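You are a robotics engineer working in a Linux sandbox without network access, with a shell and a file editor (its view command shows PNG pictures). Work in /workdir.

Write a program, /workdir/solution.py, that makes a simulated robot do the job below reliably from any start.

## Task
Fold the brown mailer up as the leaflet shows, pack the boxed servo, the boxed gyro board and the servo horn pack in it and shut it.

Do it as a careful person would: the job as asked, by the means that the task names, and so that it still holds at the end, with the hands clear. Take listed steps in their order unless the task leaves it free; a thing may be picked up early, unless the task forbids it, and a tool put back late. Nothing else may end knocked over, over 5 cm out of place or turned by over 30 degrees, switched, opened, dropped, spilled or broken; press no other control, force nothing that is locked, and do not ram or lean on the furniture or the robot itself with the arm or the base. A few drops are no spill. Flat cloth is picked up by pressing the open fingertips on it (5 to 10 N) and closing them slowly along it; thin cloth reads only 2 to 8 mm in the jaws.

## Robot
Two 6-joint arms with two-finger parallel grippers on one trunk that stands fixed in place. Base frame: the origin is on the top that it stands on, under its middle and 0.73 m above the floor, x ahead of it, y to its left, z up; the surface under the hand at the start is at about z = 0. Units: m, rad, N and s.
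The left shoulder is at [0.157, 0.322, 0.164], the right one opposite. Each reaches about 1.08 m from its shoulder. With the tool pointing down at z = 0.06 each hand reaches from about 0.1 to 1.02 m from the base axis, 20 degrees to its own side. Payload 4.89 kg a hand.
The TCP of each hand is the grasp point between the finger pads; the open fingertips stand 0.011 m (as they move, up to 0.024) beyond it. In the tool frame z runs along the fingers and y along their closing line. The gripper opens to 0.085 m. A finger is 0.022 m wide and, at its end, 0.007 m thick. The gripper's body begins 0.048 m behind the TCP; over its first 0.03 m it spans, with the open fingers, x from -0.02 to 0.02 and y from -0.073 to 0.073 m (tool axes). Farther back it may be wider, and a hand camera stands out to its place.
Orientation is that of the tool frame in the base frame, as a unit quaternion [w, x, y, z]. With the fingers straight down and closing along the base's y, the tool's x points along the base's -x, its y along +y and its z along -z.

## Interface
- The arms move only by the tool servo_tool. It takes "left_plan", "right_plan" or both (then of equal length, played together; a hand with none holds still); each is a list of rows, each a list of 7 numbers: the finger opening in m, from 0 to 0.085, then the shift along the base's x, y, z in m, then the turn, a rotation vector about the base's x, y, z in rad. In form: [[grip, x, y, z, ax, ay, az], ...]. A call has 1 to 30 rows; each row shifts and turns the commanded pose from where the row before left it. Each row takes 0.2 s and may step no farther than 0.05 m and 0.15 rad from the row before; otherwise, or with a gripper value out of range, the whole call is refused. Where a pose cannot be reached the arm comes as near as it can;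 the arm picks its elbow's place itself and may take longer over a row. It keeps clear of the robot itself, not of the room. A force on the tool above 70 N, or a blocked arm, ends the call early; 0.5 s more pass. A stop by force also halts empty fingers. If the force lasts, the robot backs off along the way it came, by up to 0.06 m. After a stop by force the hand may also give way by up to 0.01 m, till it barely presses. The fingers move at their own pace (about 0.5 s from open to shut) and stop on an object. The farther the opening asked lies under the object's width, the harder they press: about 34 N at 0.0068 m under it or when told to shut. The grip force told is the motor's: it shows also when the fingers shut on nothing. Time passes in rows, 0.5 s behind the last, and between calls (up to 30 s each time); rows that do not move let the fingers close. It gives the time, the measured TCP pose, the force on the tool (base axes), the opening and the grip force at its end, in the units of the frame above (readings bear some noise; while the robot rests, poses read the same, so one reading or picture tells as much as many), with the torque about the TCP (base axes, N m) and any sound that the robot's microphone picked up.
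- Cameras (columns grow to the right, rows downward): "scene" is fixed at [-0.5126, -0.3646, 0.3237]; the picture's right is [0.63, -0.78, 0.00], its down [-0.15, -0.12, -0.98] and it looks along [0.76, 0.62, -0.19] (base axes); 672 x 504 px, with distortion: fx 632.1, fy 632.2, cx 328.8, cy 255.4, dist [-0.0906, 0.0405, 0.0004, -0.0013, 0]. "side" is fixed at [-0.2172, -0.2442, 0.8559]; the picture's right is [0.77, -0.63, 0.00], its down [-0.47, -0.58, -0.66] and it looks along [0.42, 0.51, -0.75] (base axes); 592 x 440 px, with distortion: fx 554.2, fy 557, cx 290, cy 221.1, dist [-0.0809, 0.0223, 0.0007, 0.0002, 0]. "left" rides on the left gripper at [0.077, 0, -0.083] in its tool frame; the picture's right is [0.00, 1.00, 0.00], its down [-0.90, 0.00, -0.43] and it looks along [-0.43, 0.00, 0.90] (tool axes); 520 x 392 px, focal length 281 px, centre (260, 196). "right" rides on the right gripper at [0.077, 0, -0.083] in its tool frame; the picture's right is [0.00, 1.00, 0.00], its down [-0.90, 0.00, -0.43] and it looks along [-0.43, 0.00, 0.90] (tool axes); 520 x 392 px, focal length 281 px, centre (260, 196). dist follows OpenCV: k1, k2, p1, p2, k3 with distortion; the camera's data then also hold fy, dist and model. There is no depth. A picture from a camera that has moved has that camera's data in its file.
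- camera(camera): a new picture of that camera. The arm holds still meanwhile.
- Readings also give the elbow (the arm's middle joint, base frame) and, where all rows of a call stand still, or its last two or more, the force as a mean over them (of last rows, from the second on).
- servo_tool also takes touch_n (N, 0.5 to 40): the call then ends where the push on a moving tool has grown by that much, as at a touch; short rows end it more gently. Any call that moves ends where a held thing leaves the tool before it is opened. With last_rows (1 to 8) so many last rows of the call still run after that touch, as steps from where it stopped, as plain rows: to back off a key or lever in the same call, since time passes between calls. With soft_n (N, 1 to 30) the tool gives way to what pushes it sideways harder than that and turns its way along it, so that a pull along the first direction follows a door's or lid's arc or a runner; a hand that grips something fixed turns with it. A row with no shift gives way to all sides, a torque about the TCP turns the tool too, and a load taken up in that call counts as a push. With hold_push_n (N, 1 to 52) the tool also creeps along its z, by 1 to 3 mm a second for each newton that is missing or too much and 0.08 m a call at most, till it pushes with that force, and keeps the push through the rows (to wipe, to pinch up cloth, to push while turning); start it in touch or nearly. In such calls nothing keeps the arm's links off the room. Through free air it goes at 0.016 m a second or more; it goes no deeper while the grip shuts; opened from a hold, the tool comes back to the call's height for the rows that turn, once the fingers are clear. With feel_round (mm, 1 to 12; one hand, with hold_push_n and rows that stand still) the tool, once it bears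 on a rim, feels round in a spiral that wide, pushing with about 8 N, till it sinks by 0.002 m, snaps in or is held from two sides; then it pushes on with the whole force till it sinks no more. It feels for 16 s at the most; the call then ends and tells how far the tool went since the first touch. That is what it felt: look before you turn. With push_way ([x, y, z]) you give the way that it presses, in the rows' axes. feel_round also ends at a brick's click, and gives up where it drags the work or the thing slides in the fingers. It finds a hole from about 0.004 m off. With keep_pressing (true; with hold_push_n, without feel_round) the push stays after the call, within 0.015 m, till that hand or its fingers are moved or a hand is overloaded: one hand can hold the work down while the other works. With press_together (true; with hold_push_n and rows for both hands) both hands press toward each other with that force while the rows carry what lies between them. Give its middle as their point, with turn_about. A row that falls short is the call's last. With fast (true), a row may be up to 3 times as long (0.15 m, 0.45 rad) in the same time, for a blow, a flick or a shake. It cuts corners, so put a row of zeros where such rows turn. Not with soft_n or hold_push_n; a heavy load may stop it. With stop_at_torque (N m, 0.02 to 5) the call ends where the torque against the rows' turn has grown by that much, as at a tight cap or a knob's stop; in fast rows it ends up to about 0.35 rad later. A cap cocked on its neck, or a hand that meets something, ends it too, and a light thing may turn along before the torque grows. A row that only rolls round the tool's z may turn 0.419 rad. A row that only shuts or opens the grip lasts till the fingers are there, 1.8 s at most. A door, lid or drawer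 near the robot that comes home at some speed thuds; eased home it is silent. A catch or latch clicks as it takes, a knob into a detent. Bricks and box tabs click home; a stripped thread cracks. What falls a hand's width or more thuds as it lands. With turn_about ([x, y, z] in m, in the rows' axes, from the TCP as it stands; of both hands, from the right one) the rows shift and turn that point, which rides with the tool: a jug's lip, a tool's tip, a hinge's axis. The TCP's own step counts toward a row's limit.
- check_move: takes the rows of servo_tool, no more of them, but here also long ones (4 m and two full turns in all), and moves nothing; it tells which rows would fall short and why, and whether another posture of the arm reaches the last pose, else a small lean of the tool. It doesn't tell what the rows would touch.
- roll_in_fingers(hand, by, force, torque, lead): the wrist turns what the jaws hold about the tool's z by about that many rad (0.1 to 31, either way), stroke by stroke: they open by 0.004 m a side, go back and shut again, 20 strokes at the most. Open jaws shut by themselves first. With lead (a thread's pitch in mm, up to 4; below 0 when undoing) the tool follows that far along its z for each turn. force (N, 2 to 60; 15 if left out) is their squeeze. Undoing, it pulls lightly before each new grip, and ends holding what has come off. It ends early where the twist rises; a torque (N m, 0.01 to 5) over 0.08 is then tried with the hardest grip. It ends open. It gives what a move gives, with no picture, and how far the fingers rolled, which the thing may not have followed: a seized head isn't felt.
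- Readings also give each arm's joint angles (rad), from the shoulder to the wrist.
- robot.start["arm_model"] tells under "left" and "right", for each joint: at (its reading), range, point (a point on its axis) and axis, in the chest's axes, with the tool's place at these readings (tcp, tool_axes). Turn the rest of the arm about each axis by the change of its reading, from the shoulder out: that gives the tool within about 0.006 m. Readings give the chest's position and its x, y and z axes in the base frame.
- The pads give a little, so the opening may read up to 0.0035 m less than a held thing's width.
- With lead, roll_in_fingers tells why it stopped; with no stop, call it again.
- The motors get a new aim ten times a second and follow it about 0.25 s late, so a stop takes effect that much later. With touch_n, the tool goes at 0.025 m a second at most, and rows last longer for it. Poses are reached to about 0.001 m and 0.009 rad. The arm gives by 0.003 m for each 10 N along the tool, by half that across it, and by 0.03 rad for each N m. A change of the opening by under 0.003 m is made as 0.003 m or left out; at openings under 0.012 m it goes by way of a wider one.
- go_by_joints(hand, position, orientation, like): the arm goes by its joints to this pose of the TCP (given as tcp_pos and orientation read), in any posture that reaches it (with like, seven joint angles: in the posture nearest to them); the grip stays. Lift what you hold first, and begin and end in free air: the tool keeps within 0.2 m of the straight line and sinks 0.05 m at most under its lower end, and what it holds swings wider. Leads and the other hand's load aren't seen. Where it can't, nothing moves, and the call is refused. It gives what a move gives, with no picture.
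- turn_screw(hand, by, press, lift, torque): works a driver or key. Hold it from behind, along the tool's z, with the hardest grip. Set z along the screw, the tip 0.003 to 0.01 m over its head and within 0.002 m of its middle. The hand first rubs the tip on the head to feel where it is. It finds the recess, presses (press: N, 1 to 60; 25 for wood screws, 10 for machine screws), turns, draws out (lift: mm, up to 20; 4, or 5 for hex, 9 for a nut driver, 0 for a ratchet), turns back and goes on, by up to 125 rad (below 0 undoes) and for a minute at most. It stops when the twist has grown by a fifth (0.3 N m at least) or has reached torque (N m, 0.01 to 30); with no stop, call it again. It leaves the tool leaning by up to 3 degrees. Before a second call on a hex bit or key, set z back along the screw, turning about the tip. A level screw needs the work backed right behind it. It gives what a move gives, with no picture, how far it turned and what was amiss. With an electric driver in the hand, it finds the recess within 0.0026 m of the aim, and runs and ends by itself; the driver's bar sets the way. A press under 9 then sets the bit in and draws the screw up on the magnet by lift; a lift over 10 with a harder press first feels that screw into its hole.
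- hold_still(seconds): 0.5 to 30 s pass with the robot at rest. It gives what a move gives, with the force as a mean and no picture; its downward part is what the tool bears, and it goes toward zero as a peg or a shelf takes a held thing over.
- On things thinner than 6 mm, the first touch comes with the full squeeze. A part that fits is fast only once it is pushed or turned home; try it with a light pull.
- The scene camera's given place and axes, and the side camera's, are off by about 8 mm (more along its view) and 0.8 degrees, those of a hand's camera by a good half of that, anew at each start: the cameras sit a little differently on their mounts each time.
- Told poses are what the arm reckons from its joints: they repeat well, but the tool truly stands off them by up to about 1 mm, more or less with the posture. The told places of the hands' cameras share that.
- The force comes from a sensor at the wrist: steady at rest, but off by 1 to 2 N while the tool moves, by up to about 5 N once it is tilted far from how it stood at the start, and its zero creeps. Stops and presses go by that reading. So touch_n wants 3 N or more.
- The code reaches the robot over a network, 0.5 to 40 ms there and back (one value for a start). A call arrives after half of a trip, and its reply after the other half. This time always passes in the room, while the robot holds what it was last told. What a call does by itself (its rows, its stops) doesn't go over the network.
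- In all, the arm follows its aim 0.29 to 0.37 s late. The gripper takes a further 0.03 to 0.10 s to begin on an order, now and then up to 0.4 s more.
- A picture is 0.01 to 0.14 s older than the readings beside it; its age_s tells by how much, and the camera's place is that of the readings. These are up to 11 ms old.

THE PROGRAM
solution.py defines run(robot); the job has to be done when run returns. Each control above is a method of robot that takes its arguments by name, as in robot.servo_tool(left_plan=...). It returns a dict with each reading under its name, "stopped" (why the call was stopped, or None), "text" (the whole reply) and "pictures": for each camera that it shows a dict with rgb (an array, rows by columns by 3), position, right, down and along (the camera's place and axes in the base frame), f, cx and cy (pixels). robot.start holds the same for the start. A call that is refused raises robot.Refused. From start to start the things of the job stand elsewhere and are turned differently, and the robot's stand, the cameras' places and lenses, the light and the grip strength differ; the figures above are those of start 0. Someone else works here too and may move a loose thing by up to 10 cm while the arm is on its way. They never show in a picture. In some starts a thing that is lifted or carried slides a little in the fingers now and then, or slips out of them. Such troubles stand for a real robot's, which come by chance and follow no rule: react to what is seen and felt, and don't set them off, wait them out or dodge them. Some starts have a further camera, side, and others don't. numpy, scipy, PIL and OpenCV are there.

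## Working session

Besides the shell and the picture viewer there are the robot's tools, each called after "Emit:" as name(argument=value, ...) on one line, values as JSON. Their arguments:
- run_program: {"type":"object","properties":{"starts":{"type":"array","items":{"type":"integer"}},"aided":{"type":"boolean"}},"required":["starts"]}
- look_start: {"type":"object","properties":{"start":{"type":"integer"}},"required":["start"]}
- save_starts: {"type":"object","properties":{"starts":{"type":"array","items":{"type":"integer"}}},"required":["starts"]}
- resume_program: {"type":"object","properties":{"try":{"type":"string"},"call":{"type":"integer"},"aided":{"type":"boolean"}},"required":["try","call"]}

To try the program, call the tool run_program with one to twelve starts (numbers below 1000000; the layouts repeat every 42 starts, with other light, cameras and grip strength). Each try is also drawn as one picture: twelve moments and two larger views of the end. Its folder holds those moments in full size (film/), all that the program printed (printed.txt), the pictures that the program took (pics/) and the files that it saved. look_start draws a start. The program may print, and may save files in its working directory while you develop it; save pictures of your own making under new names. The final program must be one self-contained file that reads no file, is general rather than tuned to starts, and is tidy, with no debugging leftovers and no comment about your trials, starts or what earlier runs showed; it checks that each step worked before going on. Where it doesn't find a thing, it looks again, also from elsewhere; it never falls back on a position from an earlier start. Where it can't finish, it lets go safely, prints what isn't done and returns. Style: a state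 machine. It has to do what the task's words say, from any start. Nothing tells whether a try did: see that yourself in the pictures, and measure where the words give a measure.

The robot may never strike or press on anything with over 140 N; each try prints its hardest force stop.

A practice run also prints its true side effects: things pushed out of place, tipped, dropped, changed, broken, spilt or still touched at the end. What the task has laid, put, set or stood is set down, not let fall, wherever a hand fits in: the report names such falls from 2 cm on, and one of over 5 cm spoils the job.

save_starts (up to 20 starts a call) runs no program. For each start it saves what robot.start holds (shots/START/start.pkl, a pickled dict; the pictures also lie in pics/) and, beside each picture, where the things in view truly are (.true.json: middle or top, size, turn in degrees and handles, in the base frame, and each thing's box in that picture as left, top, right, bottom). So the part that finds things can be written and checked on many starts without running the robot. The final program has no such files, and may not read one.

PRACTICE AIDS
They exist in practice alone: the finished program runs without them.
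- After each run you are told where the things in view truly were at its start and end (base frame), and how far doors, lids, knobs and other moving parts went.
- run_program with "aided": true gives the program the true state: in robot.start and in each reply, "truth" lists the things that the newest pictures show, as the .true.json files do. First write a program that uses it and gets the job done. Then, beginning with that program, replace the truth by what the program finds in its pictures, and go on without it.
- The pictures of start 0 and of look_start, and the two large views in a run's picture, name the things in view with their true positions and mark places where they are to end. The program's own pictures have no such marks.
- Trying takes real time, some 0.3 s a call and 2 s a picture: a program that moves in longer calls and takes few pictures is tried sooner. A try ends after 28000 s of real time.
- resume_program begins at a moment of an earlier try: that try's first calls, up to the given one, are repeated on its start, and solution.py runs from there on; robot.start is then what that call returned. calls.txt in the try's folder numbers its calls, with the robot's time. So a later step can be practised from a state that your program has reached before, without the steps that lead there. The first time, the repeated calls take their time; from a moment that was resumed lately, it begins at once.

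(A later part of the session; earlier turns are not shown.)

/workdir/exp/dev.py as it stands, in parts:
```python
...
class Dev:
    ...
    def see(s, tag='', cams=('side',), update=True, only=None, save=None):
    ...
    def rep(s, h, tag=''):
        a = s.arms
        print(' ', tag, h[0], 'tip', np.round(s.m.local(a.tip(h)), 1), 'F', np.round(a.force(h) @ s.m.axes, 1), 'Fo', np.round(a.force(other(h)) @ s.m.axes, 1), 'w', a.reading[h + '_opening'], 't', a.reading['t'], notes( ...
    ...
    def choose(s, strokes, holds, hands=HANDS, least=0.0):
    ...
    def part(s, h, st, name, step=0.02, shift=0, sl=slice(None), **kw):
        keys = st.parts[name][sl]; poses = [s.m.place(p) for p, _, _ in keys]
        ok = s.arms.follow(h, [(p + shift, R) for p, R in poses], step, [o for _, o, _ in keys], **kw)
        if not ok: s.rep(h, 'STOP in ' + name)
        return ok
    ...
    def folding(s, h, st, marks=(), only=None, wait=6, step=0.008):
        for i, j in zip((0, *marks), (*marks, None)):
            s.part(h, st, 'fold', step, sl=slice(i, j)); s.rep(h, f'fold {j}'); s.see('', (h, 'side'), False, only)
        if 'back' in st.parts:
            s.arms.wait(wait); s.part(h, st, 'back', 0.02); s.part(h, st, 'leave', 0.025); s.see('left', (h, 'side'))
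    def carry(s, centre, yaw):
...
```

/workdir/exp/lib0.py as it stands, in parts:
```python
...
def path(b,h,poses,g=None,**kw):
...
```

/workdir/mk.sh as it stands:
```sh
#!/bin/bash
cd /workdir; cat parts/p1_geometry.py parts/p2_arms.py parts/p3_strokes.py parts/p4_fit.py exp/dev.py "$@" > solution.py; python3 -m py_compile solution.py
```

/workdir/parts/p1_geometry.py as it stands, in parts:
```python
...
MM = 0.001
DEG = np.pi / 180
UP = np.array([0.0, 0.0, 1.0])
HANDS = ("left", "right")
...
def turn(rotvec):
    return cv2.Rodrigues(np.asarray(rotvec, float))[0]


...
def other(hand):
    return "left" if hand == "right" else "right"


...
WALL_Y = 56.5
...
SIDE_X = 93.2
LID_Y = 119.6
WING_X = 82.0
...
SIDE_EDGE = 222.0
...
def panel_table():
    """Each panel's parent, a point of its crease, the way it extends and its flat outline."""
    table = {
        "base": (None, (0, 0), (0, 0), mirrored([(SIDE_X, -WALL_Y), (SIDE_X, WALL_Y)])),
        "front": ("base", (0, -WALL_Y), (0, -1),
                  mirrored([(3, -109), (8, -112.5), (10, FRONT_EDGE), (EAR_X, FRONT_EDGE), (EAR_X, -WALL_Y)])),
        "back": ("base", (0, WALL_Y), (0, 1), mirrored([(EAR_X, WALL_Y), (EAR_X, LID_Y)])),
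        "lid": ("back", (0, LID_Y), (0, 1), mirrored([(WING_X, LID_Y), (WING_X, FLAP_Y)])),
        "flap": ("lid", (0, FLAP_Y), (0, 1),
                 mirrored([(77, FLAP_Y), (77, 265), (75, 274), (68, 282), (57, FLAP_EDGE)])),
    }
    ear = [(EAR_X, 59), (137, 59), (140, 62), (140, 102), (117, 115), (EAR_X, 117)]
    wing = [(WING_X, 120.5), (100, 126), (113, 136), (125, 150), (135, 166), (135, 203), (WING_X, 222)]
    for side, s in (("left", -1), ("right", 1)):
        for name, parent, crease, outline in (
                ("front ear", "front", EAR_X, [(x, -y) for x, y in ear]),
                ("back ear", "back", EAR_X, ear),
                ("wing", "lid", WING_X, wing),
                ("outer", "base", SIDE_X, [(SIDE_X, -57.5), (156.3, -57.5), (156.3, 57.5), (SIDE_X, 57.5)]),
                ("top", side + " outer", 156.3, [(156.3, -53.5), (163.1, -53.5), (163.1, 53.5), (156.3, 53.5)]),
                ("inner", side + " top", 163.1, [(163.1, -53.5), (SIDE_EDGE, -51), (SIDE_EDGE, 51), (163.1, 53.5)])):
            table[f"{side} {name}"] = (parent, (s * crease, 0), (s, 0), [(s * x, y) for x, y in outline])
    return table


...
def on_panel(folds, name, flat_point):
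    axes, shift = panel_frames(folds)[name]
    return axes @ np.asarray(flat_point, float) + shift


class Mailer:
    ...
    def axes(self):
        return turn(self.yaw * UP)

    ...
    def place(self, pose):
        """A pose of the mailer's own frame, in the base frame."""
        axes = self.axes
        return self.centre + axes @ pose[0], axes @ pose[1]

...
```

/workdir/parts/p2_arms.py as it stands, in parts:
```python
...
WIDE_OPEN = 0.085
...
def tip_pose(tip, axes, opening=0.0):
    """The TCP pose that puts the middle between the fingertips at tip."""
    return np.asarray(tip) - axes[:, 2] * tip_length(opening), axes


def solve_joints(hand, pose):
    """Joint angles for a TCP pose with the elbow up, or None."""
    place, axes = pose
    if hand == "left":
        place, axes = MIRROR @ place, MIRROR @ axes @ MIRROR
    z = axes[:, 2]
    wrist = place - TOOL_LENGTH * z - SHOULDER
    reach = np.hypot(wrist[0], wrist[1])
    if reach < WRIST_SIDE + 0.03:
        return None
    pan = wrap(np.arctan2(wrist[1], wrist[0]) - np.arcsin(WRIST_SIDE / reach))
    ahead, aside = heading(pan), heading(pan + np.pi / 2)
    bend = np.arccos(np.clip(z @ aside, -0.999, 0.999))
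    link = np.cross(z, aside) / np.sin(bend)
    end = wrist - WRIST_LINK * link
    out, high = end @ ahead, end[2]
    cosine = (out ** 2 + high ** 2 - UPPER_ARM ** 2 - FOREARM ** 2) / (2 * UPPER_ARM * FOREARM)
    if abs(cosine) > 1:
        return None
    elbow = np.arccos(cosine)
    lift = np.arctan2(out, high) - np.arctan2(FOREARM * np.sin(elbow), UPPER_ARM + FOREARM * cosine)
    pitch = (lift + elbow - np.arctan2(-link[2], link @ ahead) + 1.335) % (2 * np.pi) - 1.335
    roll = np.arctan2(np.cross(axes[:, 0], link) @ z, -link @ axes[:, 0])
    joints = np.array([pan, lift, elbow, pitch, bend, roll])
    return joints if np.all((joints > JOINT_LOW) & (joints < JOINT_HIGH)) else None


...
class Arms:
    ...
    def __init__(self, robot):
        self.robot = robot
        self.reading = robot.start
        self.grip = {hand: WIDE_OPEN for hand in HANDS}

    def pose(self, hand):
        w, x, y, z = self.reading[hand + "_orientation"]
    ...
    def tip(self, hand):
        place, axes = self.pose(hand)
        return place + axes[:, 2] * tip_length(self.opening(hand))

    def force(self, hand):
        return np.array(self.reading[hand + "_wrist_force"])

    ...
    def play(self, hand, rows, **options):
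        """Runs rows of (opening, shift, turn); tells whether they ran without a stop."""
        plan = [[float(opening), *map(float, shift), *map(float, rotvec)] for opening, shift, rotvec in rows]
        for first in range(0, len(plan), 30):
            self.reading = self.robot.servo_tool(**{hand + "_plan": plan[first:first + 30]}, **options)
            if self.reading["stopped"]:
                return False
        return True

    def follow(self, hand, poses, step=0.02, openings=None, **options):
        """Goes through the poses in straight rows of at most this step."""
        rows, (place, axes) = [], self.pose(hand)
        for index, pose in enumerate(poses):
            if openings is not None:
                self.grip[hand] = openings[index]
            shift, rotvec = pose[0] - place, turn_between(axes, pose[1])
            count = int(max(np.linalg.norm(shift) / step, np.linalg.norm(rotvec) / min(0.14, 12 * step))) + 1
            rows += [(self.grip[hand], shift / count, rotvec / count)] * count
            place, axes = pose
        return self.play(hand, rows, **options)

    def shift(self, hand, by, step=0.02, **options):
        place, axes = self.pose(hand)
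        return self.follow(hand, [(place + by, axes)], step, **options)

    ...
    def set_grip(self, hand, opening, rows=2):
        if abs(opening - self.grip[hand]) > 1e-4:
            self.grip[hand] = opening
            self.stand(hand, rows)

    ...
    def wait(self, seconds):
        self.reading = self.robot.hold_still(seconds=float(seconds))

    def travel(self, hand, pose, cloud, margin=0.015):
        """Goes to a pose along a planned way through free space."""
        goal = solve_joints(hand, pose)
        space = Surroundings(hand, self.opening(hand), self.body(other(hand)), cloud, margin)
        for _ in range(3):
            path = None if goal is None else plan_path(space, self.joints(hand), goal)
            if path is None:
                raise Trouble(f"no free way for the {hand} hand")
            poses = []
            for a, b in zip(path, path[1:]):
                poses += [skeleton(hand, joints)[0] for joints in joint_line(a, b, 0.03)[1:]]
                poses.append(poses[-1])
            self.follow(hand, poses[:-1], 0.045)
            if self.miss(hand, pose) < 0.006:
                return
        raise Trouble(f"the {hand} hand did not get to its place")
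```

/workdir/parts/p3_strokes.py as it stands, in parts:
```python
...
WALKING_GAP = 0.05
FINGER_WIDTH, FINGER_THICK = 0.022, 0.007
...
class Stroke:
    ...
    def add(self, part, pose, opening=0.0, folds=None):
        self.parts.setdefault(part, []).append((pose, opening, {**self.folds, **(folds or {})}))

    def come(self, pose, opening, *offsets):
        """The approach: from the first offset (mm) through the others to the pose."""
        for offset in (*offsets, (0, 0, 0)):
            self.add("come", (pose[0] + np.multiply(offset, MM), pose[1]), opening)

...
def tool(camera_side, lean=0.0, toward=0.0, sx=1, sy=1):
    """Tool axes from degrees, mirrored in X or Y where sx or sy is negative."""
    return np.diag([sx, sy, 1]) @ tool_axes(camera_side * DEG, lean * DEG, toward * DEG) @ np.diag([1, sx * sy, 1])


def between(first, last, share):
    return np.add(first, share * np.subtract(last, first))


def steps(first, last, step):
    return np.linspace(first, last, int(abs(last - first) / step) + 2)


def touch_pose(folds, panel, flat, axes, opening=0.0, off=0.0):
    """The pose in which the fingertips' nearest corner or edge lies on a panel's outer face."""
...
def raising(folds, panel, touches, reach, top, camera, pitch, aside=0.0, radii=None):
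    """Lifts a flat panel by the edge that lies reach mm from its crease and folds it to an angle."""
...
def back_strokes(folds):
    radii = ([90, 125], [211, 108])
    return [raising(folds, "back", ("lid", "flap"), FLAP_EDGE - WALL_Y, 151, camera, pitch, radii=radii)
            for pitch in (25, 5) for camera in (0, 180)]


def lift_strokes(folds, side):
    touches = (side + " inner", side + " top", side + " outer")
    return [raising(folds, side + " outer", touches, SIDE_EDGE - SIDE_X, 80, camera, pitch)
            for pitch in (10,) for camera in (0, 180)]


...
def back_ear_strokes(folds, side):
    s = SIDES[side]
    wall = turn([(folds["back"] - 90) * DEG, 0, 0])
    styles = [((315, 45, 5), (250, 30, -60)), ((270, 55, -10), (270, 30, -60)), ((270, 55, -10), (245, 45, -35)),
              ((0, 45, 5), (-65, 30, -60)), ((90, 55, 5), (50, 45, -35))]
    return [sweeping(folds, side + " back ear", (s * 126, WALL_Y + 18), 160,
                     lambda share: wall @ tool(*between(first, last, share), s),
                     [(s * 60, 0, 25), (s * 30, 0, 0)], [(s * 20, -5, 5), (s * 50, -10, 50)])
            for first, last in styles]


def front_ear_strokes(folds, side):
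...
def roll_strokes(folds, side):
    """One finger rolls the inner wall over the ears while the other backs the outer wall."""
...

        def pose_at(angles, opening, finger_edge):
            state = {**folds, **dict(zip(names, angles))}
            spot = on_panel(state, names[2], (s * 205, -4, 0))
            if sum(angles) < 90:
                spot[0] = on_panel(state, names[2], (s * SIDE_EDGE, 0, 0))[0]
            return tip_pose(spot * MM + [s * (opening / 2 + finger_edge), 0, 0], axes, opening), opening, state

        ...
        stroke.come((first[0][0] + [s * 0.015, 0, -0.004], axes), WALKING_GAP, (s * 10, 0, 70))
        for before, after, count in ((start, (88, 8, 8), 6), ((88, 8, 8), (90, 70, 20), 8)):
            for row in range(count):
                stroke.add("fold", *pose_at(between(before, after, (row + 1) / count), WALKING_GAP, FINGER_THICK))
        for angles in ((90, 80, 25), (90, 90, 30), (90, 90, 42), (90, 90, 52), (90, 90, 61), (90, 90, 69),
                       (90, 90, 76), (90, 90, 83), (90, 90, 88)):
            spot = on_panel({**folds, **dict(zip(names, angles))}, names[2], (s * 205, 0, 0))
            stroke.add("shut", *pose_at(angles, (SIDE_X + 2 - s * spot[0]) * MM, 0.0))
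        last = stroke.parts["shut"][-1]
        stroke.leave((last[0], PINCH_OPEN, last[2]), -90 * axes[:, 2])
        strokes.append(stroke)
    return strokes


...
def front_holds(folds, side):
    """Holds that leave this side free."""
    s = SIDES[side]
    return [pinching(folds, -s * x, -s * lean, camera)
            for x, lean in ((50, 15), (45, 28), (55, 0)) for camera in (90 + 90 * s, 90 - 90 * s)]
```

View /workdir/v/a.png

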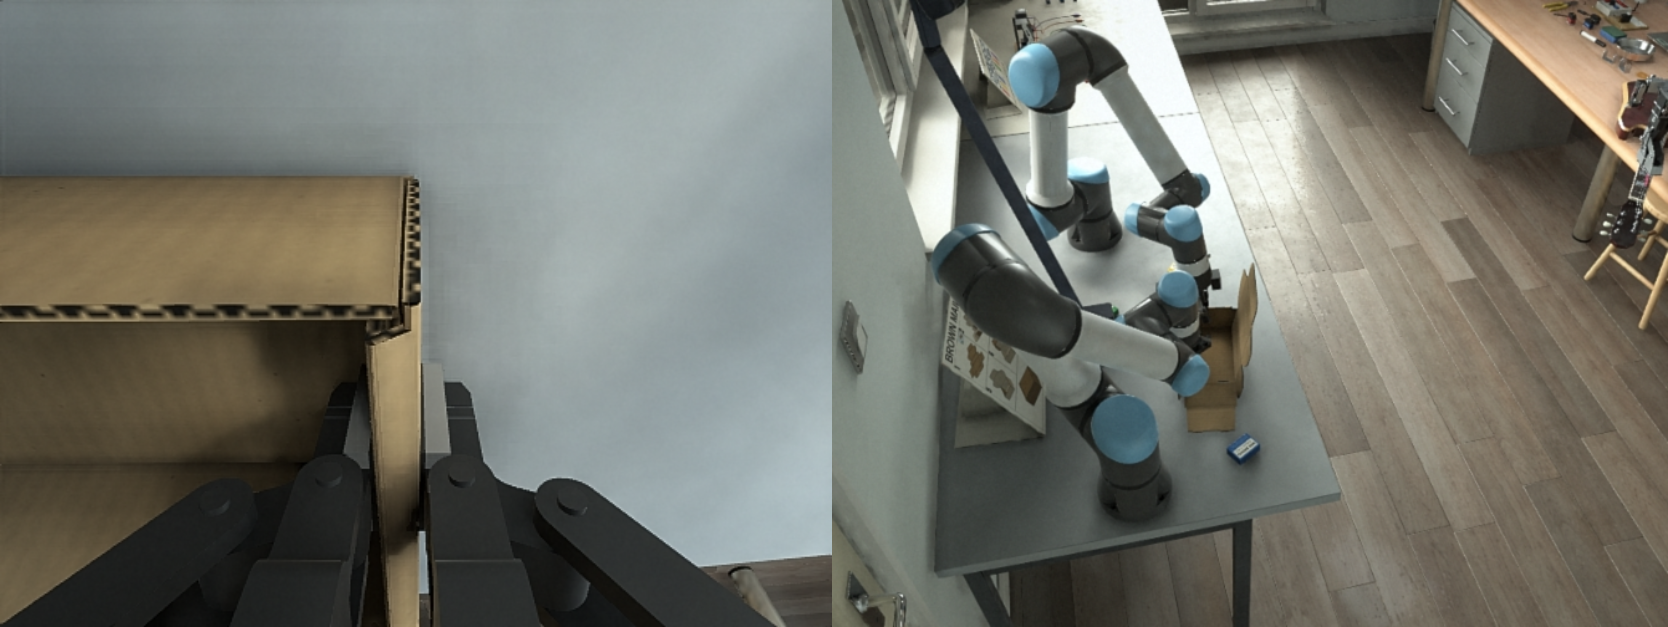

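```bash
cd /workdir; python3 - <<'E'
s=open('parts/p3_strokes.py').read()
old=s[s.index("        def pose_at(angles, opening, finger_edge):"):s.index("        last = stroke.parts[\"shut\"][-1]")]
new='''        def spot_at(angles, radius):
            return on_panel({**folds, **dict(zip(names, angles))}, names[2], (s * (INNER_X + radius), -4, 0))

        def key_at(angles, radius, opening=WALKING_GAP, finger_edge=FINGER_THICK, deeper=0.0):
            spot = spot_at(angles, radius) - deeper * UP
            if sum(angles) < 90:
                spot[0] = spot_at(angles, SIDE_EDGE - INNER_X)[0]
            pose = tip_pose(spot * MM + [s * (opening / 2 + finger_edge), 0, 0], axes, opening)
            return pose, opening, {**folds, **dict(zip(names, angles))}

        start = [folds.get(name, 0.0) for name in names]
        first = key_at(start, 42)[0]
        stroke.come((first[0] + [s * 0.015, 0, -0.004], axes), WALKING_GAP, (s * 10, 0, 70))
        for share in steps(0, 1, 0.2)[1:]:
            stroke.add("fold", *key_at(between(start, (88, 8, 8), share), 42))
        for top, radius in ((20, 36), (32, 28), (45, 20), (58, 13), (70, 8), (80, 5)):
            stroke.add("fold", *key_at((90, top, 8), radius))
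        stroke.add("fold", *key_at((90, 90, 0), 3, deeper=2))
        for radius, inner in ((12, 3), (22, 6), (32, 9), (40, 14)):
            stroke.add("fold", *key_at((90, 90, inner), radius, finger_edge=0.0))
        for inner in (22, 32, 42, 52, 61, 69, 76, 83, 88):
            opening = (SIDE_X + 2 - s * spot_at((90, 90, inner), 36)[0]) * MM
            stroke.add("shut", *key_at((90, 90, inner), 36, opening, 0.0))
'''
s=s.replace(old,new)
open('parts/p3_strokes.py','w').write(s)
s=open('parts/p1_geometry.py').read()
s=s.replace("LID_Y = 119.6","TOP_X = 156.3\nINNER_X = 163.1\nLID_Y = 119.6")
s=s.replace("""("outer", "base", SIDE_X, [(SIDE_X, -57.5), (156.3, -57.5), (156.3, 57.5), (SIDE_X, 57.5)]),""","""("outer", "base", SIDE_X, [(SIDE_X, -57.5), (TOP_X, -57.5), (TOP_X, 57.5), (SIDE_X, 57.5)]),""")
s=s.replace("""("top", side + " outer", 156.3, [(156.3, -53.5), (163.1, -53.5), (163.1, 53.5), (156.3, 53.5)]),""","""("top", side + " outer", TOP_X, [(TOP_X, -53.5), (INNER_X, -53.5), (INNER_X, 53.5), (TOP_X, 53.5)]),""")
s=s.replace("""("inner", side + " top", 163.1, [(163.1, -53.5), (SIDE_EDGE, -51), (SIDE_EDGE, 51), (163.1, 53.5)])):""","""("inner", side + " top", INNER_X, [(INNER_X, -53.5), (SIDE_EDGE, -51), (SIDE_EDGE, 51), (INNER_X, 53.5)])):""")
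open('parts/p1_geometry.py','w').write(s)
E
cat > exp/g2.py <<'E'
def run(robot):
    d = Dev(robot); d.see(cams=('left', 'right', 'side', 'scene')); a = d.arms; side = 'left'; h = 'left'
    f = d.m.folds; f.update({'left outer': 39, 'left top': 0, 'left inner': 0}); st = roll_strokes(f, side)[0]; O = ('back', 'left')
    n = len(st.parts['fold']) - 11
    for i, j in ((n, n + 3), (n + 3, n + 5), (n + 5, n + 7), (n + 7, n + 9), (n + 9, n + 11)):
        d.part(h, st, 'fold', 0.004, sl=slice(i, j)); d.rep(h, f'fold {j}'); d.see('', (h, 'side', 'scene'), False, O)
    for i, j in ((0, 2), (2, 4), (4, 6), (6, 9)):
        d.part(h, st, 'shut', 0.004, sl=slice(i, j)); d.rep(h, f'shut {j}'); d.see('', (h, 'side', 'scene'), False, O)
    a.set_grip(h, 0.0, 4); d.rep(h, 'squeezed'); d.see('', (h, 'side', 'scene'), False, O, save='sq')
    a.set_grip(h, 0.016, 4); d.rep(h, 'loose'); d.see('', (h, 'side', 'scene'), False, O)
    a.set_grip(h, 0.03, 4); d.rep(h, 'open'); d.see('', (h, 'side', 'scene'), False, O)
E
./mk.sh exp/g2.py
```

```text
(no output)
```

Emit:
resume_program(try="runs/027_start23", call=159, aided=true)

```text
start 23: the program ran to its end; ended at 337 s after 52 calls; force stops 0; side effects: pk mailer front is still touched; pk mailer left side is still touched; pk mailer left inner is still touched; picture: runs/028_start23/film.png
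truly, at the start (base frame, m): brown mailer middle [0.271, -0.088, 0.002], turned 123.0 degrees; boxed servo middle [0.241, -0.355, 0.01], turned -131.0 degrees; brown mailer inside top [0.267, -0.09, 0.003], turned 123.0 degrees; boxed gyro board middle [0.056, 0.094, 0.009], turned 40.0 degrees; servo horn pack middle [0.261, 0.208, 0.009], turned -30.0 degrees; brown mailer front wall middle [0.344, -0.04, 0.002], turned to 0.0 degrees (shut 90.0, open 0.0); brown mailer left front ear middle [0.406, -0.137, 0.002], turned to -0.0 degrees (shut 90.0, open 0.0); brown mailer right front ear middle [0.28, 0.055, 0.002], turned to -0.0 degrees (shut 90.0, open 0.0); brown mailer left inner wall middle [0.377, -0.251, 0.002], turned to 0.0 degrees (shut 90.0, open 0.0); brown mailer left wall top middle [0.358, -0.222, 0.002], turned to 0.0 degrees (shut 90.0, open 0.0)
truly, at the end (base frame, m): brown mailer middle [0.279, -0.089, 0.002], turned -100.0 degrees; boxed servo middle [0.294, -0.377, 0.01], turned -149.0 degrees; brown mailer inside top [0.283, -0.09, 0.003], turned -100.0 degrees; boxed gyro board middle [0.056, 0.094, 0.009], turned 40.0 degrees; servo horn pack middle [0.259, 0.209, 0.009], turned -34.0 degrees; brown mailer left wall top middle [0.295, 0.0, 0.066], turned to 64.2 degrees (shut 90.0, open 0.0); brown mailer left outer wall middle [0.295, 0.003, 0.033], turned to 89.2 degrees (shut 90.0, open 0.0); brown mailer left inner wall middle [0.289, -0.032, 0.059], turned to 43.2 degrees (shut 90.0, open 0.0); brown mailer left front ear middle [0.264, 0.004, 0.032], turned to 93.0 degrees (shut 90.0, open 0.0); brown mailer left back ear middle [0.333, -0.01, 0.037], turned to 94.9 degrees (shut 90.0, open 0.0); brown mailer front wall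 middle [0.223, -0.079, 0.033], turned to 90.1 degrees (shut 90.0, open 0.0); brown mailer right front ear middle [0.197, -0.191, 0.032], turned to -14.9 degrees (shut 90.0, open 0.0); brown mailer right outer wall middle [0.257, -0.212, 0.002], turned to 0.1 degrees (shut 90.0, open 0.0); brown mailer left lid wing middle [0.38, 0.0, 0.117], turned to 0.1 degrees (shut 90.0, open 0.0); brown mailer back wall middle [0.342, -0.1, 0.032], turned to 76.1 degrees (shut 90.0, open 0.0); brown mailer right wall top middle [0.251, -0.247, 0.002], turned to 0.0 degrees (shut 90.0, open 0.0)
truly, parts that move: brown mailer front wall turns from 90 (shut) to 0 (open) degrees: 0 at the start, 0 to 90.4 on the way, 90.1 at the end; brown mailer left front ear turns from 90 (shut) to 0 (open) degrees: -0 at the start, -0 to 112.4 on the way, 93 at the end; brown mailer right front ear turns from 90 (shut) to 0 (open) degrees: -0 at the start, -15 to -0 on the way, -14.9 at the end; brown mailer left inner wall turns from 90 (shut) to 0 (open) degrees: 0 at the start, 0 to 50.6 on the way, 43.2 at the end; brown mailer left wall top turns from 90 (shut) to 0 (open) degrees: 0 at the start, 0 to 72.1 on the way, 64.2 at the end; brown mailer left back ear turns from 90 (shut) to 0 (open) degrees: 89.6 at the start, 87.6 to 102.2 on the way, 94.9 at the end; brown mailer right outer wall turns from 90 (shut) to 0 (open) degrees: 0.1 at the start, 0.1 to 0.2 on the way, 0.1 at the end; brown mailer left lid wing turns from 90 (shut) to 0 (open) degrees: 0.1 at the start, 0.1 to 0.1 on the way, 0.1 at the end
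SEE  ([0.279, -0.089, 0.002], -100.0) 0 back=74.1 front=90.1 LBE=90.6 LFE=93.0 LI=6.4 LO=90.5 LT=7.4 RFE=-14.9
  fold 9 l tip [-104.8   -3.6   83.6] F [-0.8  0.1  4.8] Fo [ 2.3 -1.2  2.3] w 0.0504 t 307.7 
SEE  ([0.279, -0.089, 0.002], -100.0) 0 back=74.1 LBE=93.1 LFE=93.1 LI=12.8 LO=90.5 LT=36.9
  fold 11 l tip [-110.3   -4.2   71.1] F [0.3 2.  6.6] Fo [ 2.2 -0.3  0. ] w 0.0508 t 309.5 
SEE  ([0.279, -0.089, 0.002], -100.0) 0 back=74.2 LBE=91.6 LFE=93.1 LI=9.9 LO=86.2 LT=71.8
  fold 13 l tip [-112.6   -4.    69.5] F [ 5.2 -0.  17.2] Fo [ 0.8 -0.3  0.6] w 0.0516 t 310.9 
SEE  ([0.279, -0.089, 0.002], -100.0) 0 back=74.4 LBE=87.6 LFE=93.1 LI=16.1 LO=84.5 LT=72.1
  fold 15 l tip [-92.   -3.8  58.3] F [-0.5  2.5  4.1] Fo [ 0.4 -1.  -0.1] w 0.0528 t 313.1 
SEE  ([0.278, -0.088, 0.002], -100.0) 0 back=74.5 LBE=87.8 LFE=93.0 LI=18.7 LO=84.4 LT=71.0
  fold 17 l tip [-73.3  -4.9  56.5] F [-2.5  0.8  2.6] Fo [ 2.1 -1.4  0.3] w 0.0528 t 315.3 
SEE  ([0.279, -0.089, 0.002], -100.0) 0 back=74.7 LBE=101.5 LFE=93.0 LI=17.0 LO=90.5 LT=68.4
  shut 2 l tip [-75.7  -3.6  51.7] F [-5.1 -0.3 13.2] Fo [ 7.5 -1.6  0.1] w 0.0445 t 316.7 
SEE  ([0.279, -0.09, 0.002], -100.0) 0 back=74.8 LBE=102.2 LFE=106.5 LI=21.2 LO=90.9 LT=67.5
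  shut 4 l tip [-80.4  -3.2  40.4] F [-11.3   0.   21.9] Fo [ 9.2 -2.5  0.8] w 0.0384 t 318.6 
SEE  ([0.278, -0.091, 0.002], -100.0) 0 back=74.8 LBE=102.1 LFE=112.4 LI=27.1 LO=91.0 LT=66.3
  shut 6 l tip [-83.2  -3.2  33.8] F [-8.5  2.1 24.4] Fo [ 9.3 -1.6  0.8] w 0.0348 t 320.6 
SEE  ([0.278, -0.091, 0.002], -100.0) 0 back=74.9 LBE=99.9 LFE=108.8 LI=43.4 LO=90.9 LT=61.3
  shut 9 l tip [-85.5  -3.1  30.8] F [ 0.4  4.2 23.5] Fo [ 7.7 -1.3  1.4] w 0.0352 t 322.0 
SEE  ([0.278, -0.091, 0.002], -100.0) 0 back=74.7 LBE=94.0 LFE=93.1 LI=50.5 LO=89.0 LT=61.2
  squeezed l tip [-86.4  -3.   30.5] F [-1.4  4.3 23.5] Fo [ 6.5 -1.8  0.9] w 0.0352 t 328.4 
SEE  ([0.278, -0.09, 0.002], -100.0) 0 back=75.7 LBE=92.9 LFE=93.0 LI=48.7 LO=88.6 LT=63.6
  loose l tip [-87.4  -3.1  31. ] F [-1.9  0.8  0.2] Fo [ 2.9 -0.3 -0.3] w 0.0352 t 335.7 
SEE  ([0.279, -0.089, 0.002], -100.0) 0 back=76.0 LBE=93.3 LFE=93.0 LI=48.6 LO=88.7 LT=63.1
  open l tip [-86.7  -3.2  32.9] F [-0.7  0.1  2.4] Fo [ 3.  -0.7  0.4] w 0.0352 t 337.1 ['stopped in row 3 (left hand): the held thing left the tool; the commanded pose is now the measured one']
SEE  ([0.279, -0.089, 0.002], -100.0) 0 back=76.1 LBE=94.9 LFE=93.0 LI=43.2 LO=89.2 LT=64.2
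```

```bash
cd /workdir; python3 - <<'E'
s=open('parts/p2_arms.py').read()
s=s.replace("""        self.grip = {hand: WIDE_OPEN for hand in HANDS}
""","""        self.grip = {hand: WIDE_OPEN for hand in HANDS}
        self.aim = {hand: self.pose(hand) for hand in HANDS}
""")
s=s.replace("""            if self.reading["stopped"]:
                return False
        return True
""","""            if self.reading["stopped"] or options:
                self.aim[hand] = self.pose(hand)
            if self.reading["stopped"]:
                return False
        return True
""")
s=s.replace("""        rows, (place, axes) = [], self.pose(hand)
""","""        rows, (place, axes) = [], self.aim[hand]
""")
s=s.replace("""            place, axes = pose
        return self.play(hand, rows, **options)
""","""            place, axes = self.aim[hand] = pose
        return self.play(hand, rows, **options)
""")
s=s.replace("""        place, axes = self.pose(hand)
        return self.follow(hand, [(place + by, axes)], step, **options)""","""        place, axes = self.aim[hand]
        return self.follow(hand, [(place + by, axes)], step, **options)""")
s=s.replace("""            poses = []
            for a, b in zip(path, path[1:]):""","""            poses, self.aim[hand] = [], self.pose(hand)
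            for a, b in zip(path, path[1:]):""")
open('parts/p2_arms.py','w').write(s)
E
grep -n hold_still runs/025_start23/calls.txt
cat > exp/g2.py <<'E'
def run(robot):
    d = Dev(robot); d.see(cams=('left', 'right', 'side', 'scene')); a = d.arms; h = 'right'; O = ('back', 'front', 'lid')
    f = d.m.folds; R = d.m.axes.T @ a.pose(h)[1]; st = back_strokes({'front': 87})[0]
    d.rep(h, 'start')
    for k in range(3): a.wait(30); d.rep(h, 'held')
    d.see('', ('side', 'scene'), False, O)
    back = [touch_pose({'back': t}, 'back', (0, 56.5 + 108), R, 0.05) for t in (140, 130, 120, 110, 100, 92, 85, 78)]
    R2 = tool(90, 50, 90)
    for t, r, lean in ((135, 108, 25), (120, 108, 25), (105, 108, 35), (90, 108, 45), (75, 108, 50)):
        a.follow(h, [d.m.place(touch_pose({'back': t}, 'back', (0, 56.5 + r), turn([-(lean - 25) * DEG, 0, 0]) @ R, 0.05))], 0.015)
    d.see('after 96 s', ('side', 'scene'), True, O)
    for t, r, lean in ((75, 52, 50), (90, 52, 45), (105, 52, 40), (120, 52, 30), (130, 52, 25), (138, 52, 25), (145, 52, 25), (150, 52, 25), (155, 52, 25), (160, 52, 25), (165, 52, 25)):
        a.follow(h, [d.m.place(touch_pose({'back': t}, 'back', (0, 56.5 + r), turn([-(lean - 25) * DEG, 0, 0]) @ R, 0.05))], 0.005)
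        if t > 140: d.rep(h, t); d.see('', ('side', 'scene'), False, O)
    a.wait(8)
    for t, r, lean in ((150, 52, 25), (135, 52, 25), (120, 52, 30), (105, 52, 40), (90, 52, 45), (70, 52, 50)):
        a.follow(h, [d.m.place(touch_pose({'back': t}, 'back', (0, 56.5 + r), turn([-(lean - 25) * DEG, 0, 0]) @ R, 0.05))], 0.01)
    d.see('after stage 2', ('side', 'scene'), True, O)
E
./mk.sh exp/g2.py
```

```text
26:26 60.6 s hold_still
69:69 156.7 s hold_still
```

Emit:
resume_program(try="runs/025_start23", call=69, aided=true)

```text
start 23: the program ran to its end; ended at 284 s after 46 calls; force stops 0; side effects: pk mailer right front ear is still touched; pk mailer left side is still touched; pk mailer left roll is still touched; picture: runs/029_start23/film.png
truly, at the start (base frame, m): brown mailer middle [0.271, -0.088, 0.002], turned 123.0 degrees; boxed servo middle [0.241, -0.355, 0.01], turned -131.0 degrees; brown mailer inside top [0.267, -0.09, 0.003], turned 123.0 degrees; boxed gyro board middle [0.056, 0.094, 0.009], turned 40.0 degrees; servo horn pack middle [0.261, 0.208, 0.009], turned -30.0 degrees; brown mailer front wall middle [0.344, -0.04, 0.002], turned to 0.0 degrees (shut 90.0, open 0.0); brown mailer left front ear middle [0.406, -0.137, 0.002], turned to -0.0 degrees (shut 90.0, open 0.0); brown mailer right front ear middle [0.28, 0.055, 0.002], turned to -0.0 degrees (shut 90.0, open 0.0); brown mailer left inner wall middle [0.377, -0.251, 0.002], turned to 0.0 degrees (shut 90.0, open 0.0); brown mailer left wall top middle [0.358, -0.222, 0.002], turned to 0.0 degrees (shut 90.0, open 0.0)
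truly, at the end (base frame, m): brown mailer middle [0.177, -0.024, 0.002], turned -152.0 degrees; boxed servo middle [0.294, -0.377, 0.01], turned -149.0 degrees; boxed gyro board middle [0.056, 0.094, 0.009], turned 40.0 degrees; servo horn pack middle [0.261, 0.208, 0.009], turned -30.0 degrees; brown mailer left wall top middle [0.318, 0.051, 0.001], turned to 1.7 degrees (shut 90.0, open 0.0); brown mailer left outer wall middle [0.287, 0.034, 0.001], turned to -0.2 degrees (shut 90.0, open 0.0); brown mailer left inner wall middle [0.348, 0.067, 0.002], turned to -0.1 degrees (shut 90.0, open 0.0); brown mailer left front ear middle [0.248, 0.086, 0.031], turned to -14.9 degrees (shut 90.0, open 0.0); brown mailer back wall middle [0.204, -0.075, 0.033], turned to 88.5 degrees (shut 90.0, open 0.0); brown mailer lid middle [0.204, -0.075, 0.12], turned to 2.1 degrees (shut 90.0, open 0.0); brown mailer left back ear middle [0.307, -0.027, 0.032], turned to -13.8 degrees (shut 90.0, open 0.0); brown mailer left lid wing middle [0.297, -0.026, 0.12], turned to 0.1 degrees (shut 90.0, open 0.0); brown mailer right back ear middle [0.106, -0.134, 0.032], turned to -13.8 degrees (shut 90.0, open 0.0); brown mailer right lid wing middle [0.111, -0.124, 0.12], turned to 0.2 degrees (shut 90.0, open 0.0); brown mailer tuck flap middle [0.203, -0.074, 0.202], turned to 1.0 degrees (shut 90.0, open 0.0); brown mailer front wall middle [0.15, 0.027, 0.033], turned to 87.8 degrees (shut 90.0, open 0.0)
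truly, parts that move: brown mailer front wall turns from 90 (shut) to 0 (open) degrees: 0 at the start, 0 to 148.1 on the way, 87.8 at the end; brown mailer left front ear turns from 90 (shut) to 0 (open) degrees: -0 at the start, -32.3 to -0 on the way, -14.9 at the end; brown mailer right front ear turns from 90 (shut) to 0 (open) degrees: -0 at the start, -32.3 to 6 on the way, 6 at the end; brown mailer left inner wall turns from 90 (shut) to 0 (open) degrees: 0 at the start, -0.2 to 0 on the way, -0.1 at the end; brown mailer left wall top turns from 90 (shut) to 0 (open) degrees: 0 at the start, -0.2 to 1.9 on the way, 1.7 at the end; brown mailer back wall turns from 90 (shut) to 0 (open) degrees: -0 at the start, -0.1 to 148.5 on the way, 88.5 at the end; brown mailer left outer wall turns from 90 (shut) to 0 (open) degrees: -0 at the start, -0.2 to 0.8 on the way, -0.2 at the end; brown mailer right outer wall turns from 90 (shut) to 0 (open) degrees: -0 at the start, -0 to 0.5 on the way, 0.4 at the end
SEE  ([0.192, -0.042, 0.002], -144.0) 0 back=143.7 front=86.8 LBE=-16.6 LFE=-15.1 lid=11.4 RFE=-15.1
  start r tip [  0.  -22.3  53.5] F [0.3 4.2 1.8] Fo [ 5.3 -5.2 33.2] w 0.0501 t 156.7 
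  held r tip [  0.1 -22.8  53.6] F [1.  2.9 2.2] Fo [ 4.2 -4.2 32.6] w 0.0501 t 187.5 
  held r tip [ -0.  -23.   53.7] F [0.6 2.2 2.5] Fo [ 3.7 -2.3 35.4] w 0.0501 t 218.0 
  held r tip [ -0.1 -22.7  53.8] F [0.  2.1 2.3] Fo [ 3.4 -2.1 34.9] w 0.0501 t 248.5 
SEE  ([0.192, -0.041, 0.002], -144.0) 0 back=143.8 LBE=-17.3 LFE=-15.0 lid=10.8 RFE=-15.0
SEE after 96 s ([0.192, -0.041, 0.002], -144.0) 0 back=84.9 LBE=-6.5 LFE=-15.0 lid=2.5 RBE=-6.5
  145 r tip [ 4.1 26.1 29.6] F [-1.4  5.9  5.1] Fo [ 2.9 -2.1 34.7] w 0.0508 t 264.2 
SEE  ([0.192, -0.04, 0.002], -144.0) 0 back=141.7 front=86.7 LBE=-10.9 LFE=-14.9 lid=2.2 RBE=-10.9
  150 r tip [ 3.2 19.3 27.4] F [-1.6  7.5  4.2] Fo [ 4.8 -2.4 35.5] w 0.0512 t 265.4 
SEE  ([0.188, -0.037, 0.002], -146.0) 0 back=143.6 LBE=-15.9 LFE=-14.9 lid=2.2 RBE=-15.9
  155 r tip [ 3.5 11.  26.6] F [-1.6  8.1  3.7] Fo [ 6.7 -3.5 36.3] w 0.0512 t 266.6 
SEE  ([0.182, -0.031, 0.002], -149.0) 0 back=144.3 LBE=-17.8 LFE=-14.9 lid=2.1 RBE=-17.8 RFE=-10.9
  160 r tip [ 3.   3.9 25.5] F [0.4 9.4 6. ] Fo [ 5.9 -4.7 36. ] w 0.0516 t 267.7 
SEE  ([0.179, -0.028, 0.002], -151.0) 0 back=145.7 LBE=-20.6 LFE=-14.9 lid=2.0 RBE=-20.6
  165 r tip [ 2.3 -1.4 24.5] F [ 1.  10.4  9.2] Fo [ 5.4 -5.  36. ] w 0.0516 t 268.9 
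SEE  ([0.177, -0.025, 0.002], -152.0) 0 back=147.4 LBE=-24.6 LFE=-14.9 RBE=-24.6 RFE=4.8
SEE after stage 2 ([0.177, -0.024, 0.002], -152.0) 0 back=88.5 LBE=-13.8 LFE=-14.9 lid=2.1 RBE=-13.8
```

```bash
cd /workdir; python3 - <<'E'
s=open('parts/p3_strokes.py').read()
old=s[s.index("        for top, radius in ((20, 36)"):s.index("        for inner in (22, 32")]
new='''        for top, inner, radius in ((20, 10, 40), (32, 12, 36), (45, 12, 32), (58, 12, 30), (70, 12, 30), (80, 14, 32)):
            stroke.add("fold", *key_at((90, top, inner), radius))
'''
s=s.replace(old,new).replace("for inner in (22, 32, 42, 52, 61, 69, 76, 83, 88):","for inner in (14, 28, 40, 52, 61, 69, 76, 83, 88):")
s=s.replace("(s * 126, WALL_Y + 18), 160","(s * 128, WALL_Y + 13), 162")
open('parts/p3_strokes.py','w').write(s)
E
cat > exp/g2.py <<'E'
def run(robot):
    d = Dev(robot); d.see(cams=('left', 'right', 'side', 'scene')); a = d.arms; side = 'left'; h = 'left'; O = ('back', 'left')
    a.shift('right', d.m.axes @ [0, 0.07, 0.02]); a.shift('left', -0.08 * a.pose('left')[1][:, 2])
    d.carry((0.28, -0.09), 260)
    d.m.folds['front'] = 90; f = d.m.folds
    _, st, hold = d.choose(back_ear_strokes(f, side), front_holds(f, side), [h])
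    d.hold(other(h), hold); d.come(h, st); d.folding(h, st, (), O)
    f = d.m.folds; _, st, _ = d.choose([front_ear_strokes(f, side)[k] for k in (0, 2, 3)], [hold], [h])
    d.come(h, st); d.folding(h, st, (), O)
    f = d.m.folds; _, st, _ = d.choose(lift_strokes(f, side), [hold], [h], -0.005)
    d.raising(h, st, 7, 3, (), O); d.see('lifted', ('left', 'right', 'scene', 'side'), True, O)
    f = d.m.folds; _, st, _ = d.choose(roll_strokes(f, side), [hold], [h], -0.005)
    d.come(h, st); d.folding(h, st, (6, 10), O)
    for i, j in ((0, 2), (2, 4), (4, 6), (6, 9)):
        d.part(h, st, 'shut', 0.004, sl=slice(i, j)); d.rep(h, f'shut {j}'); d.see('', (h, 'side', 'scene'), False, O)
    a.set_grip(h, 0.0, 4); d.rep(h, 'squeezed'); d.see('', (h, 'side', 'scene'), False, O, save='sq')
    a.set_grip(h, 0.016, 4); d.rep(h, 'loose'); d.see('', (h, 'side', 'scene'), False, O)
    a.set_grip(h, 0.03, 4); d.rep(h, 'open'); d.see('', (h, 'side', 'scene'), False, O)
E
./mk.sh exp/g2.py; tail -1 runs/029_start23/calls.txt
```

```text
115 284.3 s camera
```

Emit:
resume_program(try="runs/029_start23", call=115, aided=true)

```text
start 23: the program ran to its end; ended at 445 s after 102 calls; force stops 0; side effects: pk mailer front is still touched; pk mailer left inner is still touched; picture: runs/030_start23/film.png
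truly, at the start (base frame, m): brown mailer middle [0.271, -0.088, 0.002], turned 123.0 degrees; boxed servo middle [0.241, -0.355, 0.01], turned -131.0 degrees; brown mailer inside top [0.267, -0.09, 0.003], turned 123.0 degrees; boxed gyro board middle [0.056, 0.094, 0.009], turned 40.0 degrees; servo horn pack middle [0.261, 0.208, 0.009], turned -30.0 degrees; brown mailer front wall middle [0.344, -0.04, 0.002], turned to 0.0 degrees (shut 90.0, open 0.0); brown mailer left front ear middle [0.406, -0.137, 0.002], turned to -0.0 degrees (shut 90.0, open 0.0); brown mailer right front ear middle [0.28, 0.055, 0.002], turned to -0.0 degrees (shut 90.0, open 0.0); brown mailer left inner wall middle [0.377, -0.251, 0.002], turned to 0.0 degrees (shut 90.0, open 0.0); brown mailer left wall top middle [0.358, -0.222, 0.002], turned to 0.0 degrees (shut 90.0, open 0.0)
truly, at the end (base frame, m): brown mailer middle [0.279, -0.089, 0.002], turned -100.0 degrees; boxed servo middle [0.294, -0.377, 0.01], turned -149.0 degrees; brown mailer inside top [0.282, -0.09, 0.003], turned -100.0 degrees; servo horn pack middle [0.261, 0.208, 0.009], turned -30.0 degrees; brown mailer left wall top middle [0.294, 0.001, 0.066], turned to 63.6 degrees (shut 90.0, open 0.0); brown mailer left inner wall middle [0.292, -0.013, 0.039], turned to 96.9 degrees (shut 90.0, open 0.0); brown mailer left outer wall middle [0.295, 0.004, 0.033], turned to 88.7 degrees (shut 90.0, open 0.0); brown mailer left front ear middle [0.263, 0.005, 0.032], turned to 89.5 degrees (shut 90.0, open 0.0); brown mailer left back ear middle [0.329, -0.006, 0.035], turned to 89.3 degrees (shut 90.0, open 0.0); brown mailer front wall middle [0.223, -0.079, 0.033], turned to 89.9 degrees (shut 90.0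, open 0.0); brown mailer right front ear middle [0.203, -0.193, 0.032], turned to -0.3 degrees (shut 90.0, open 0.0); brown mailer left lid wing middle [0.366, 0.002, 0.119], turned to 0.1 degrees (shut 90.0, open 0.0); brown mailer right outer wall middle [0.257, -0.212, 0.002], turned to 0.2 degrees (shut 90.0, open 0.0); brown mailer back wall middle [0.338, -0.1, 0.033], turned to 82.3 degrees (shut 90.0, open 0.0); brown mailer right wall top middle [0.251, -0.247, 0.002], turned to 0.0 degrees (shut 90.0, open 0.0); brown mailer lid middle [0.348, -0.101, 0.119], turned to 1.6 degrees (shut 90.0, open 0.0)
truly, parts that move: brown mailer front wall turns from 90 (shut) to 0 (open) degrees: 0 at the start, 0 to 90.3 on the way, 89.9 at the end; brown mailer left front ear turns from 90 (shut) to 0 (open) degrees: -0 at the start, -15.1 to 158.5 on the way, 89.5 at the end; brown mailer right front ear turns from 90 (shut) to 0 (open) degrees: -0 at the start, -15.1 to 4.1 on the way, -0.3 at the end; brown mailer left inner wall turns from 90 (shut) to 0 (open) degrees: 0 at the start, -0.1 to 110.7 on the way, 96.9 at the end; brown mailer left wall top turns from 90 (shut) to 0 (open) degrees: 0 at the start, 0 to 74.8 on the way, 63.6 at the end; brown mailer lid turns from 90 (shut) to 0 (open) degrees: 11.4 at the start, 1.6 to 11.4 on the way, 1.6 at the end; brown mailer left outer wall turns from 90 (shut) to 0 (open) degrees: -0.2 at the start, -0.2 to 90.6 on the way, 88.7 at the end; brown mailer left lid wing turns from 90 (shut) to 0 (open) degrees: 0.1 at the start, 0.1 to 0.1 on the way, 0.1 at the end
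-100.0) 0 back=79.6 LFE=93.4 RBE=-13.6
fit 10 left (0, 0)
  fold 6 l tip [-117.8   -4.   112.3] F [-1.6  0.3 -0.5] Fo [ 1.5 -0.1  0.8] w 0.0497 t 426.8 
SEE  ([0.279, -0.089, 0.002], -100.0) 0 back=79.5 LBE=92.2 LFE=93.4 LI=6.9 LO=90.5 LT=8.0
  fold 10 l tip [-91.3  -4.1  80.9] F [0.3 0.6 3.5] Fo [0.2 0.5 0.1] w 0.0501 t 429.1 
SEE  ([0.279, -0.089, 0.002], -100.0) 0 back=79.5 LBE=92.7 LFE=93.4 LI=13.3 LO=90.4 LT=55.1
  fold None l tip [-86.1  -3.9  66.4] F [-0.8 -0.   3.9] Fo [0.7 0.7 0.2] w 0.0501 t 430.5 
SEE  ([0.279, -0.089, 0.002], -100.0) 0 back=80.1 LBE=94.8 LFE=93.4 LI=25.1 LO=90.5 LT=69.8
  shut 2 l tip [-74.2  -3.6  52.2] F [-3.6 -0.   7.2] Fo [ 2.7 -1.1  0.7] w 0.0436 t 432.7 
SEE  ([0.279, -0.089, 0.002], -100.0) 0 back=80.8 LBE=96.7 LFE=96.0 LI=41.8 LO=90.5 LT=74.8
  STOP in shut l tip [-78.9  -4.   38.4] F [-0.3  0.   3.1] Fo [1.1 0.1 0.3] w 0.0324 t 434.3 ['stopped in row 4 (left hand): the held thing left the tool; the commanded pose is now the measured one']
  shut 4 l tip [-78.9  -4.   38.4] F [-0.3  0.   3.1] Fo [1.1 0.1 0.3] w 0.0324 t 434.3 ['stopped in row 4 (left hand): the held thing left the tool; the commanded pose is now the measured one']
SEE  ([0.279, -0.089, 0.002], -100.0) 0 back=81.0 LBE=94.6 LFE=94.5 LI=68.3 LO=90.5 LT=72.4
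  STOP in shut l tip [-83.2  -3.7  33.3] F [-0.7  0.3  1.3] Fo [ 0.6 -0.4  0.7] w 0.0224 t 436.3 ['stopped in row 3 (left hand): the held thing left the tool; the commanded pose is now the measured one']
  shut 6 l tip [-83.2  -3.7  33.3] F [-0.7  0.3  1.3] Fo [ 0.6 -0.4  0.7] w 0.0224 t 436.3 ['stopped in row 3 (left hand): the held thing left the tool; the commanded pose is now the measured one']
SEE  ([0.279, -0.089, 0.002], -100.0) 0 back=81.2 LBE=92.6 LFE=93.5 LI=87.9 LO=90.2 LT=70.9
  shut 9 l tip [-88.5  -3.5  30.5] F [ 1.9 -0.7  5. ] Fo [0.  0.  0.2] w 0.0123 t 438.5 
SEE  ([0.279, -0.089, 0.002], -100.0) 0 back=81.6 LBE=89.7 LFE=89.5 LI=104.5 LO=89.6 LT=70.5
  squeezed l tip [-89.4  -3.3  30.4] F [-1.2 -0.4  5.2] Fo [1.2 0.5 0.2] w 0.0092 t 440.3 
SEE  ([0.279, -0.09, 0.002], -100.0) 0 back=82.2 LBE=89.6 LFE=89.6 LI=110.7 LO=90.0 LT=69.3
  loose l tip [-89.2  -3.5  30.5] F [ 1.4 -0.3  0.8] Fo [-0.8  0.7  0. ] w 0.0164 t 442.6 
SEE  ([0.279, -0.089, 0.002], -100.0) 0 back=82.3 LBE=89.4 LFE=89.5 LI=105.6 LO=89.5 LT=66.5
  open l tip [-89.   -3.6  31.4] F [0.9 0.1 1. ] Fo [-0.9  0.5 -0.1] w 0.0304 t 444.4 
SEE  ([0.278, -0.089, 0.002], -100.0) 0 back=82.3 LBE=89.2 LFE=89.5 LI=96.9 LO=88.7 LT=63.6
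```

```bash
cd /workdir; cat > exp/g2.py <<'E'
def run(robot):
    d = Dev(robot); d.see(cams=('left', 'right', 'side', 'scene')); a = d.arms; side = 'left'; h = 'left'; O = ('back', 'left')
    a.grip[h] = 0.012
    for k in range(6):
        a.shift(h, -0.003 * UP, 0.002); d.rep(h, f'down {k}'); d.see('', (h, 'side', 'scene'), False, O)
        if a.force(h)[2] > 25: break
    a.set_grip(h, 0.0, 4); d.rep(h, 'squeezed'); d.see('', (h, 'side', 'scene'), False, O, save='sq')
    a.set_grip(h, 0.016, 4); d.rep(h, 'loose'); d.see('', (h, 'side', 'scene'), False, O)
    a.set_grip(h, 0.03, 4); d.rep(h, 'open'); d.see('', (h, 'side', 'scene'), False, O)
    a.shift(h, 0.06 * UP); d.see('', (h, 'side', 'scene'), False, O, save='up')
E
./mk.sh exp/g2.py; sed -n 200,207p runs/030_start23/calls.txt
```

```text
200 436.4 s camera
201 436.4 s camera
202 438.5 s servo_tool
203 438.6 s camera
204 438.6 s camera
205 438.6 s camera
206 440.3 s servo_tool
207 440.4 s camera
```

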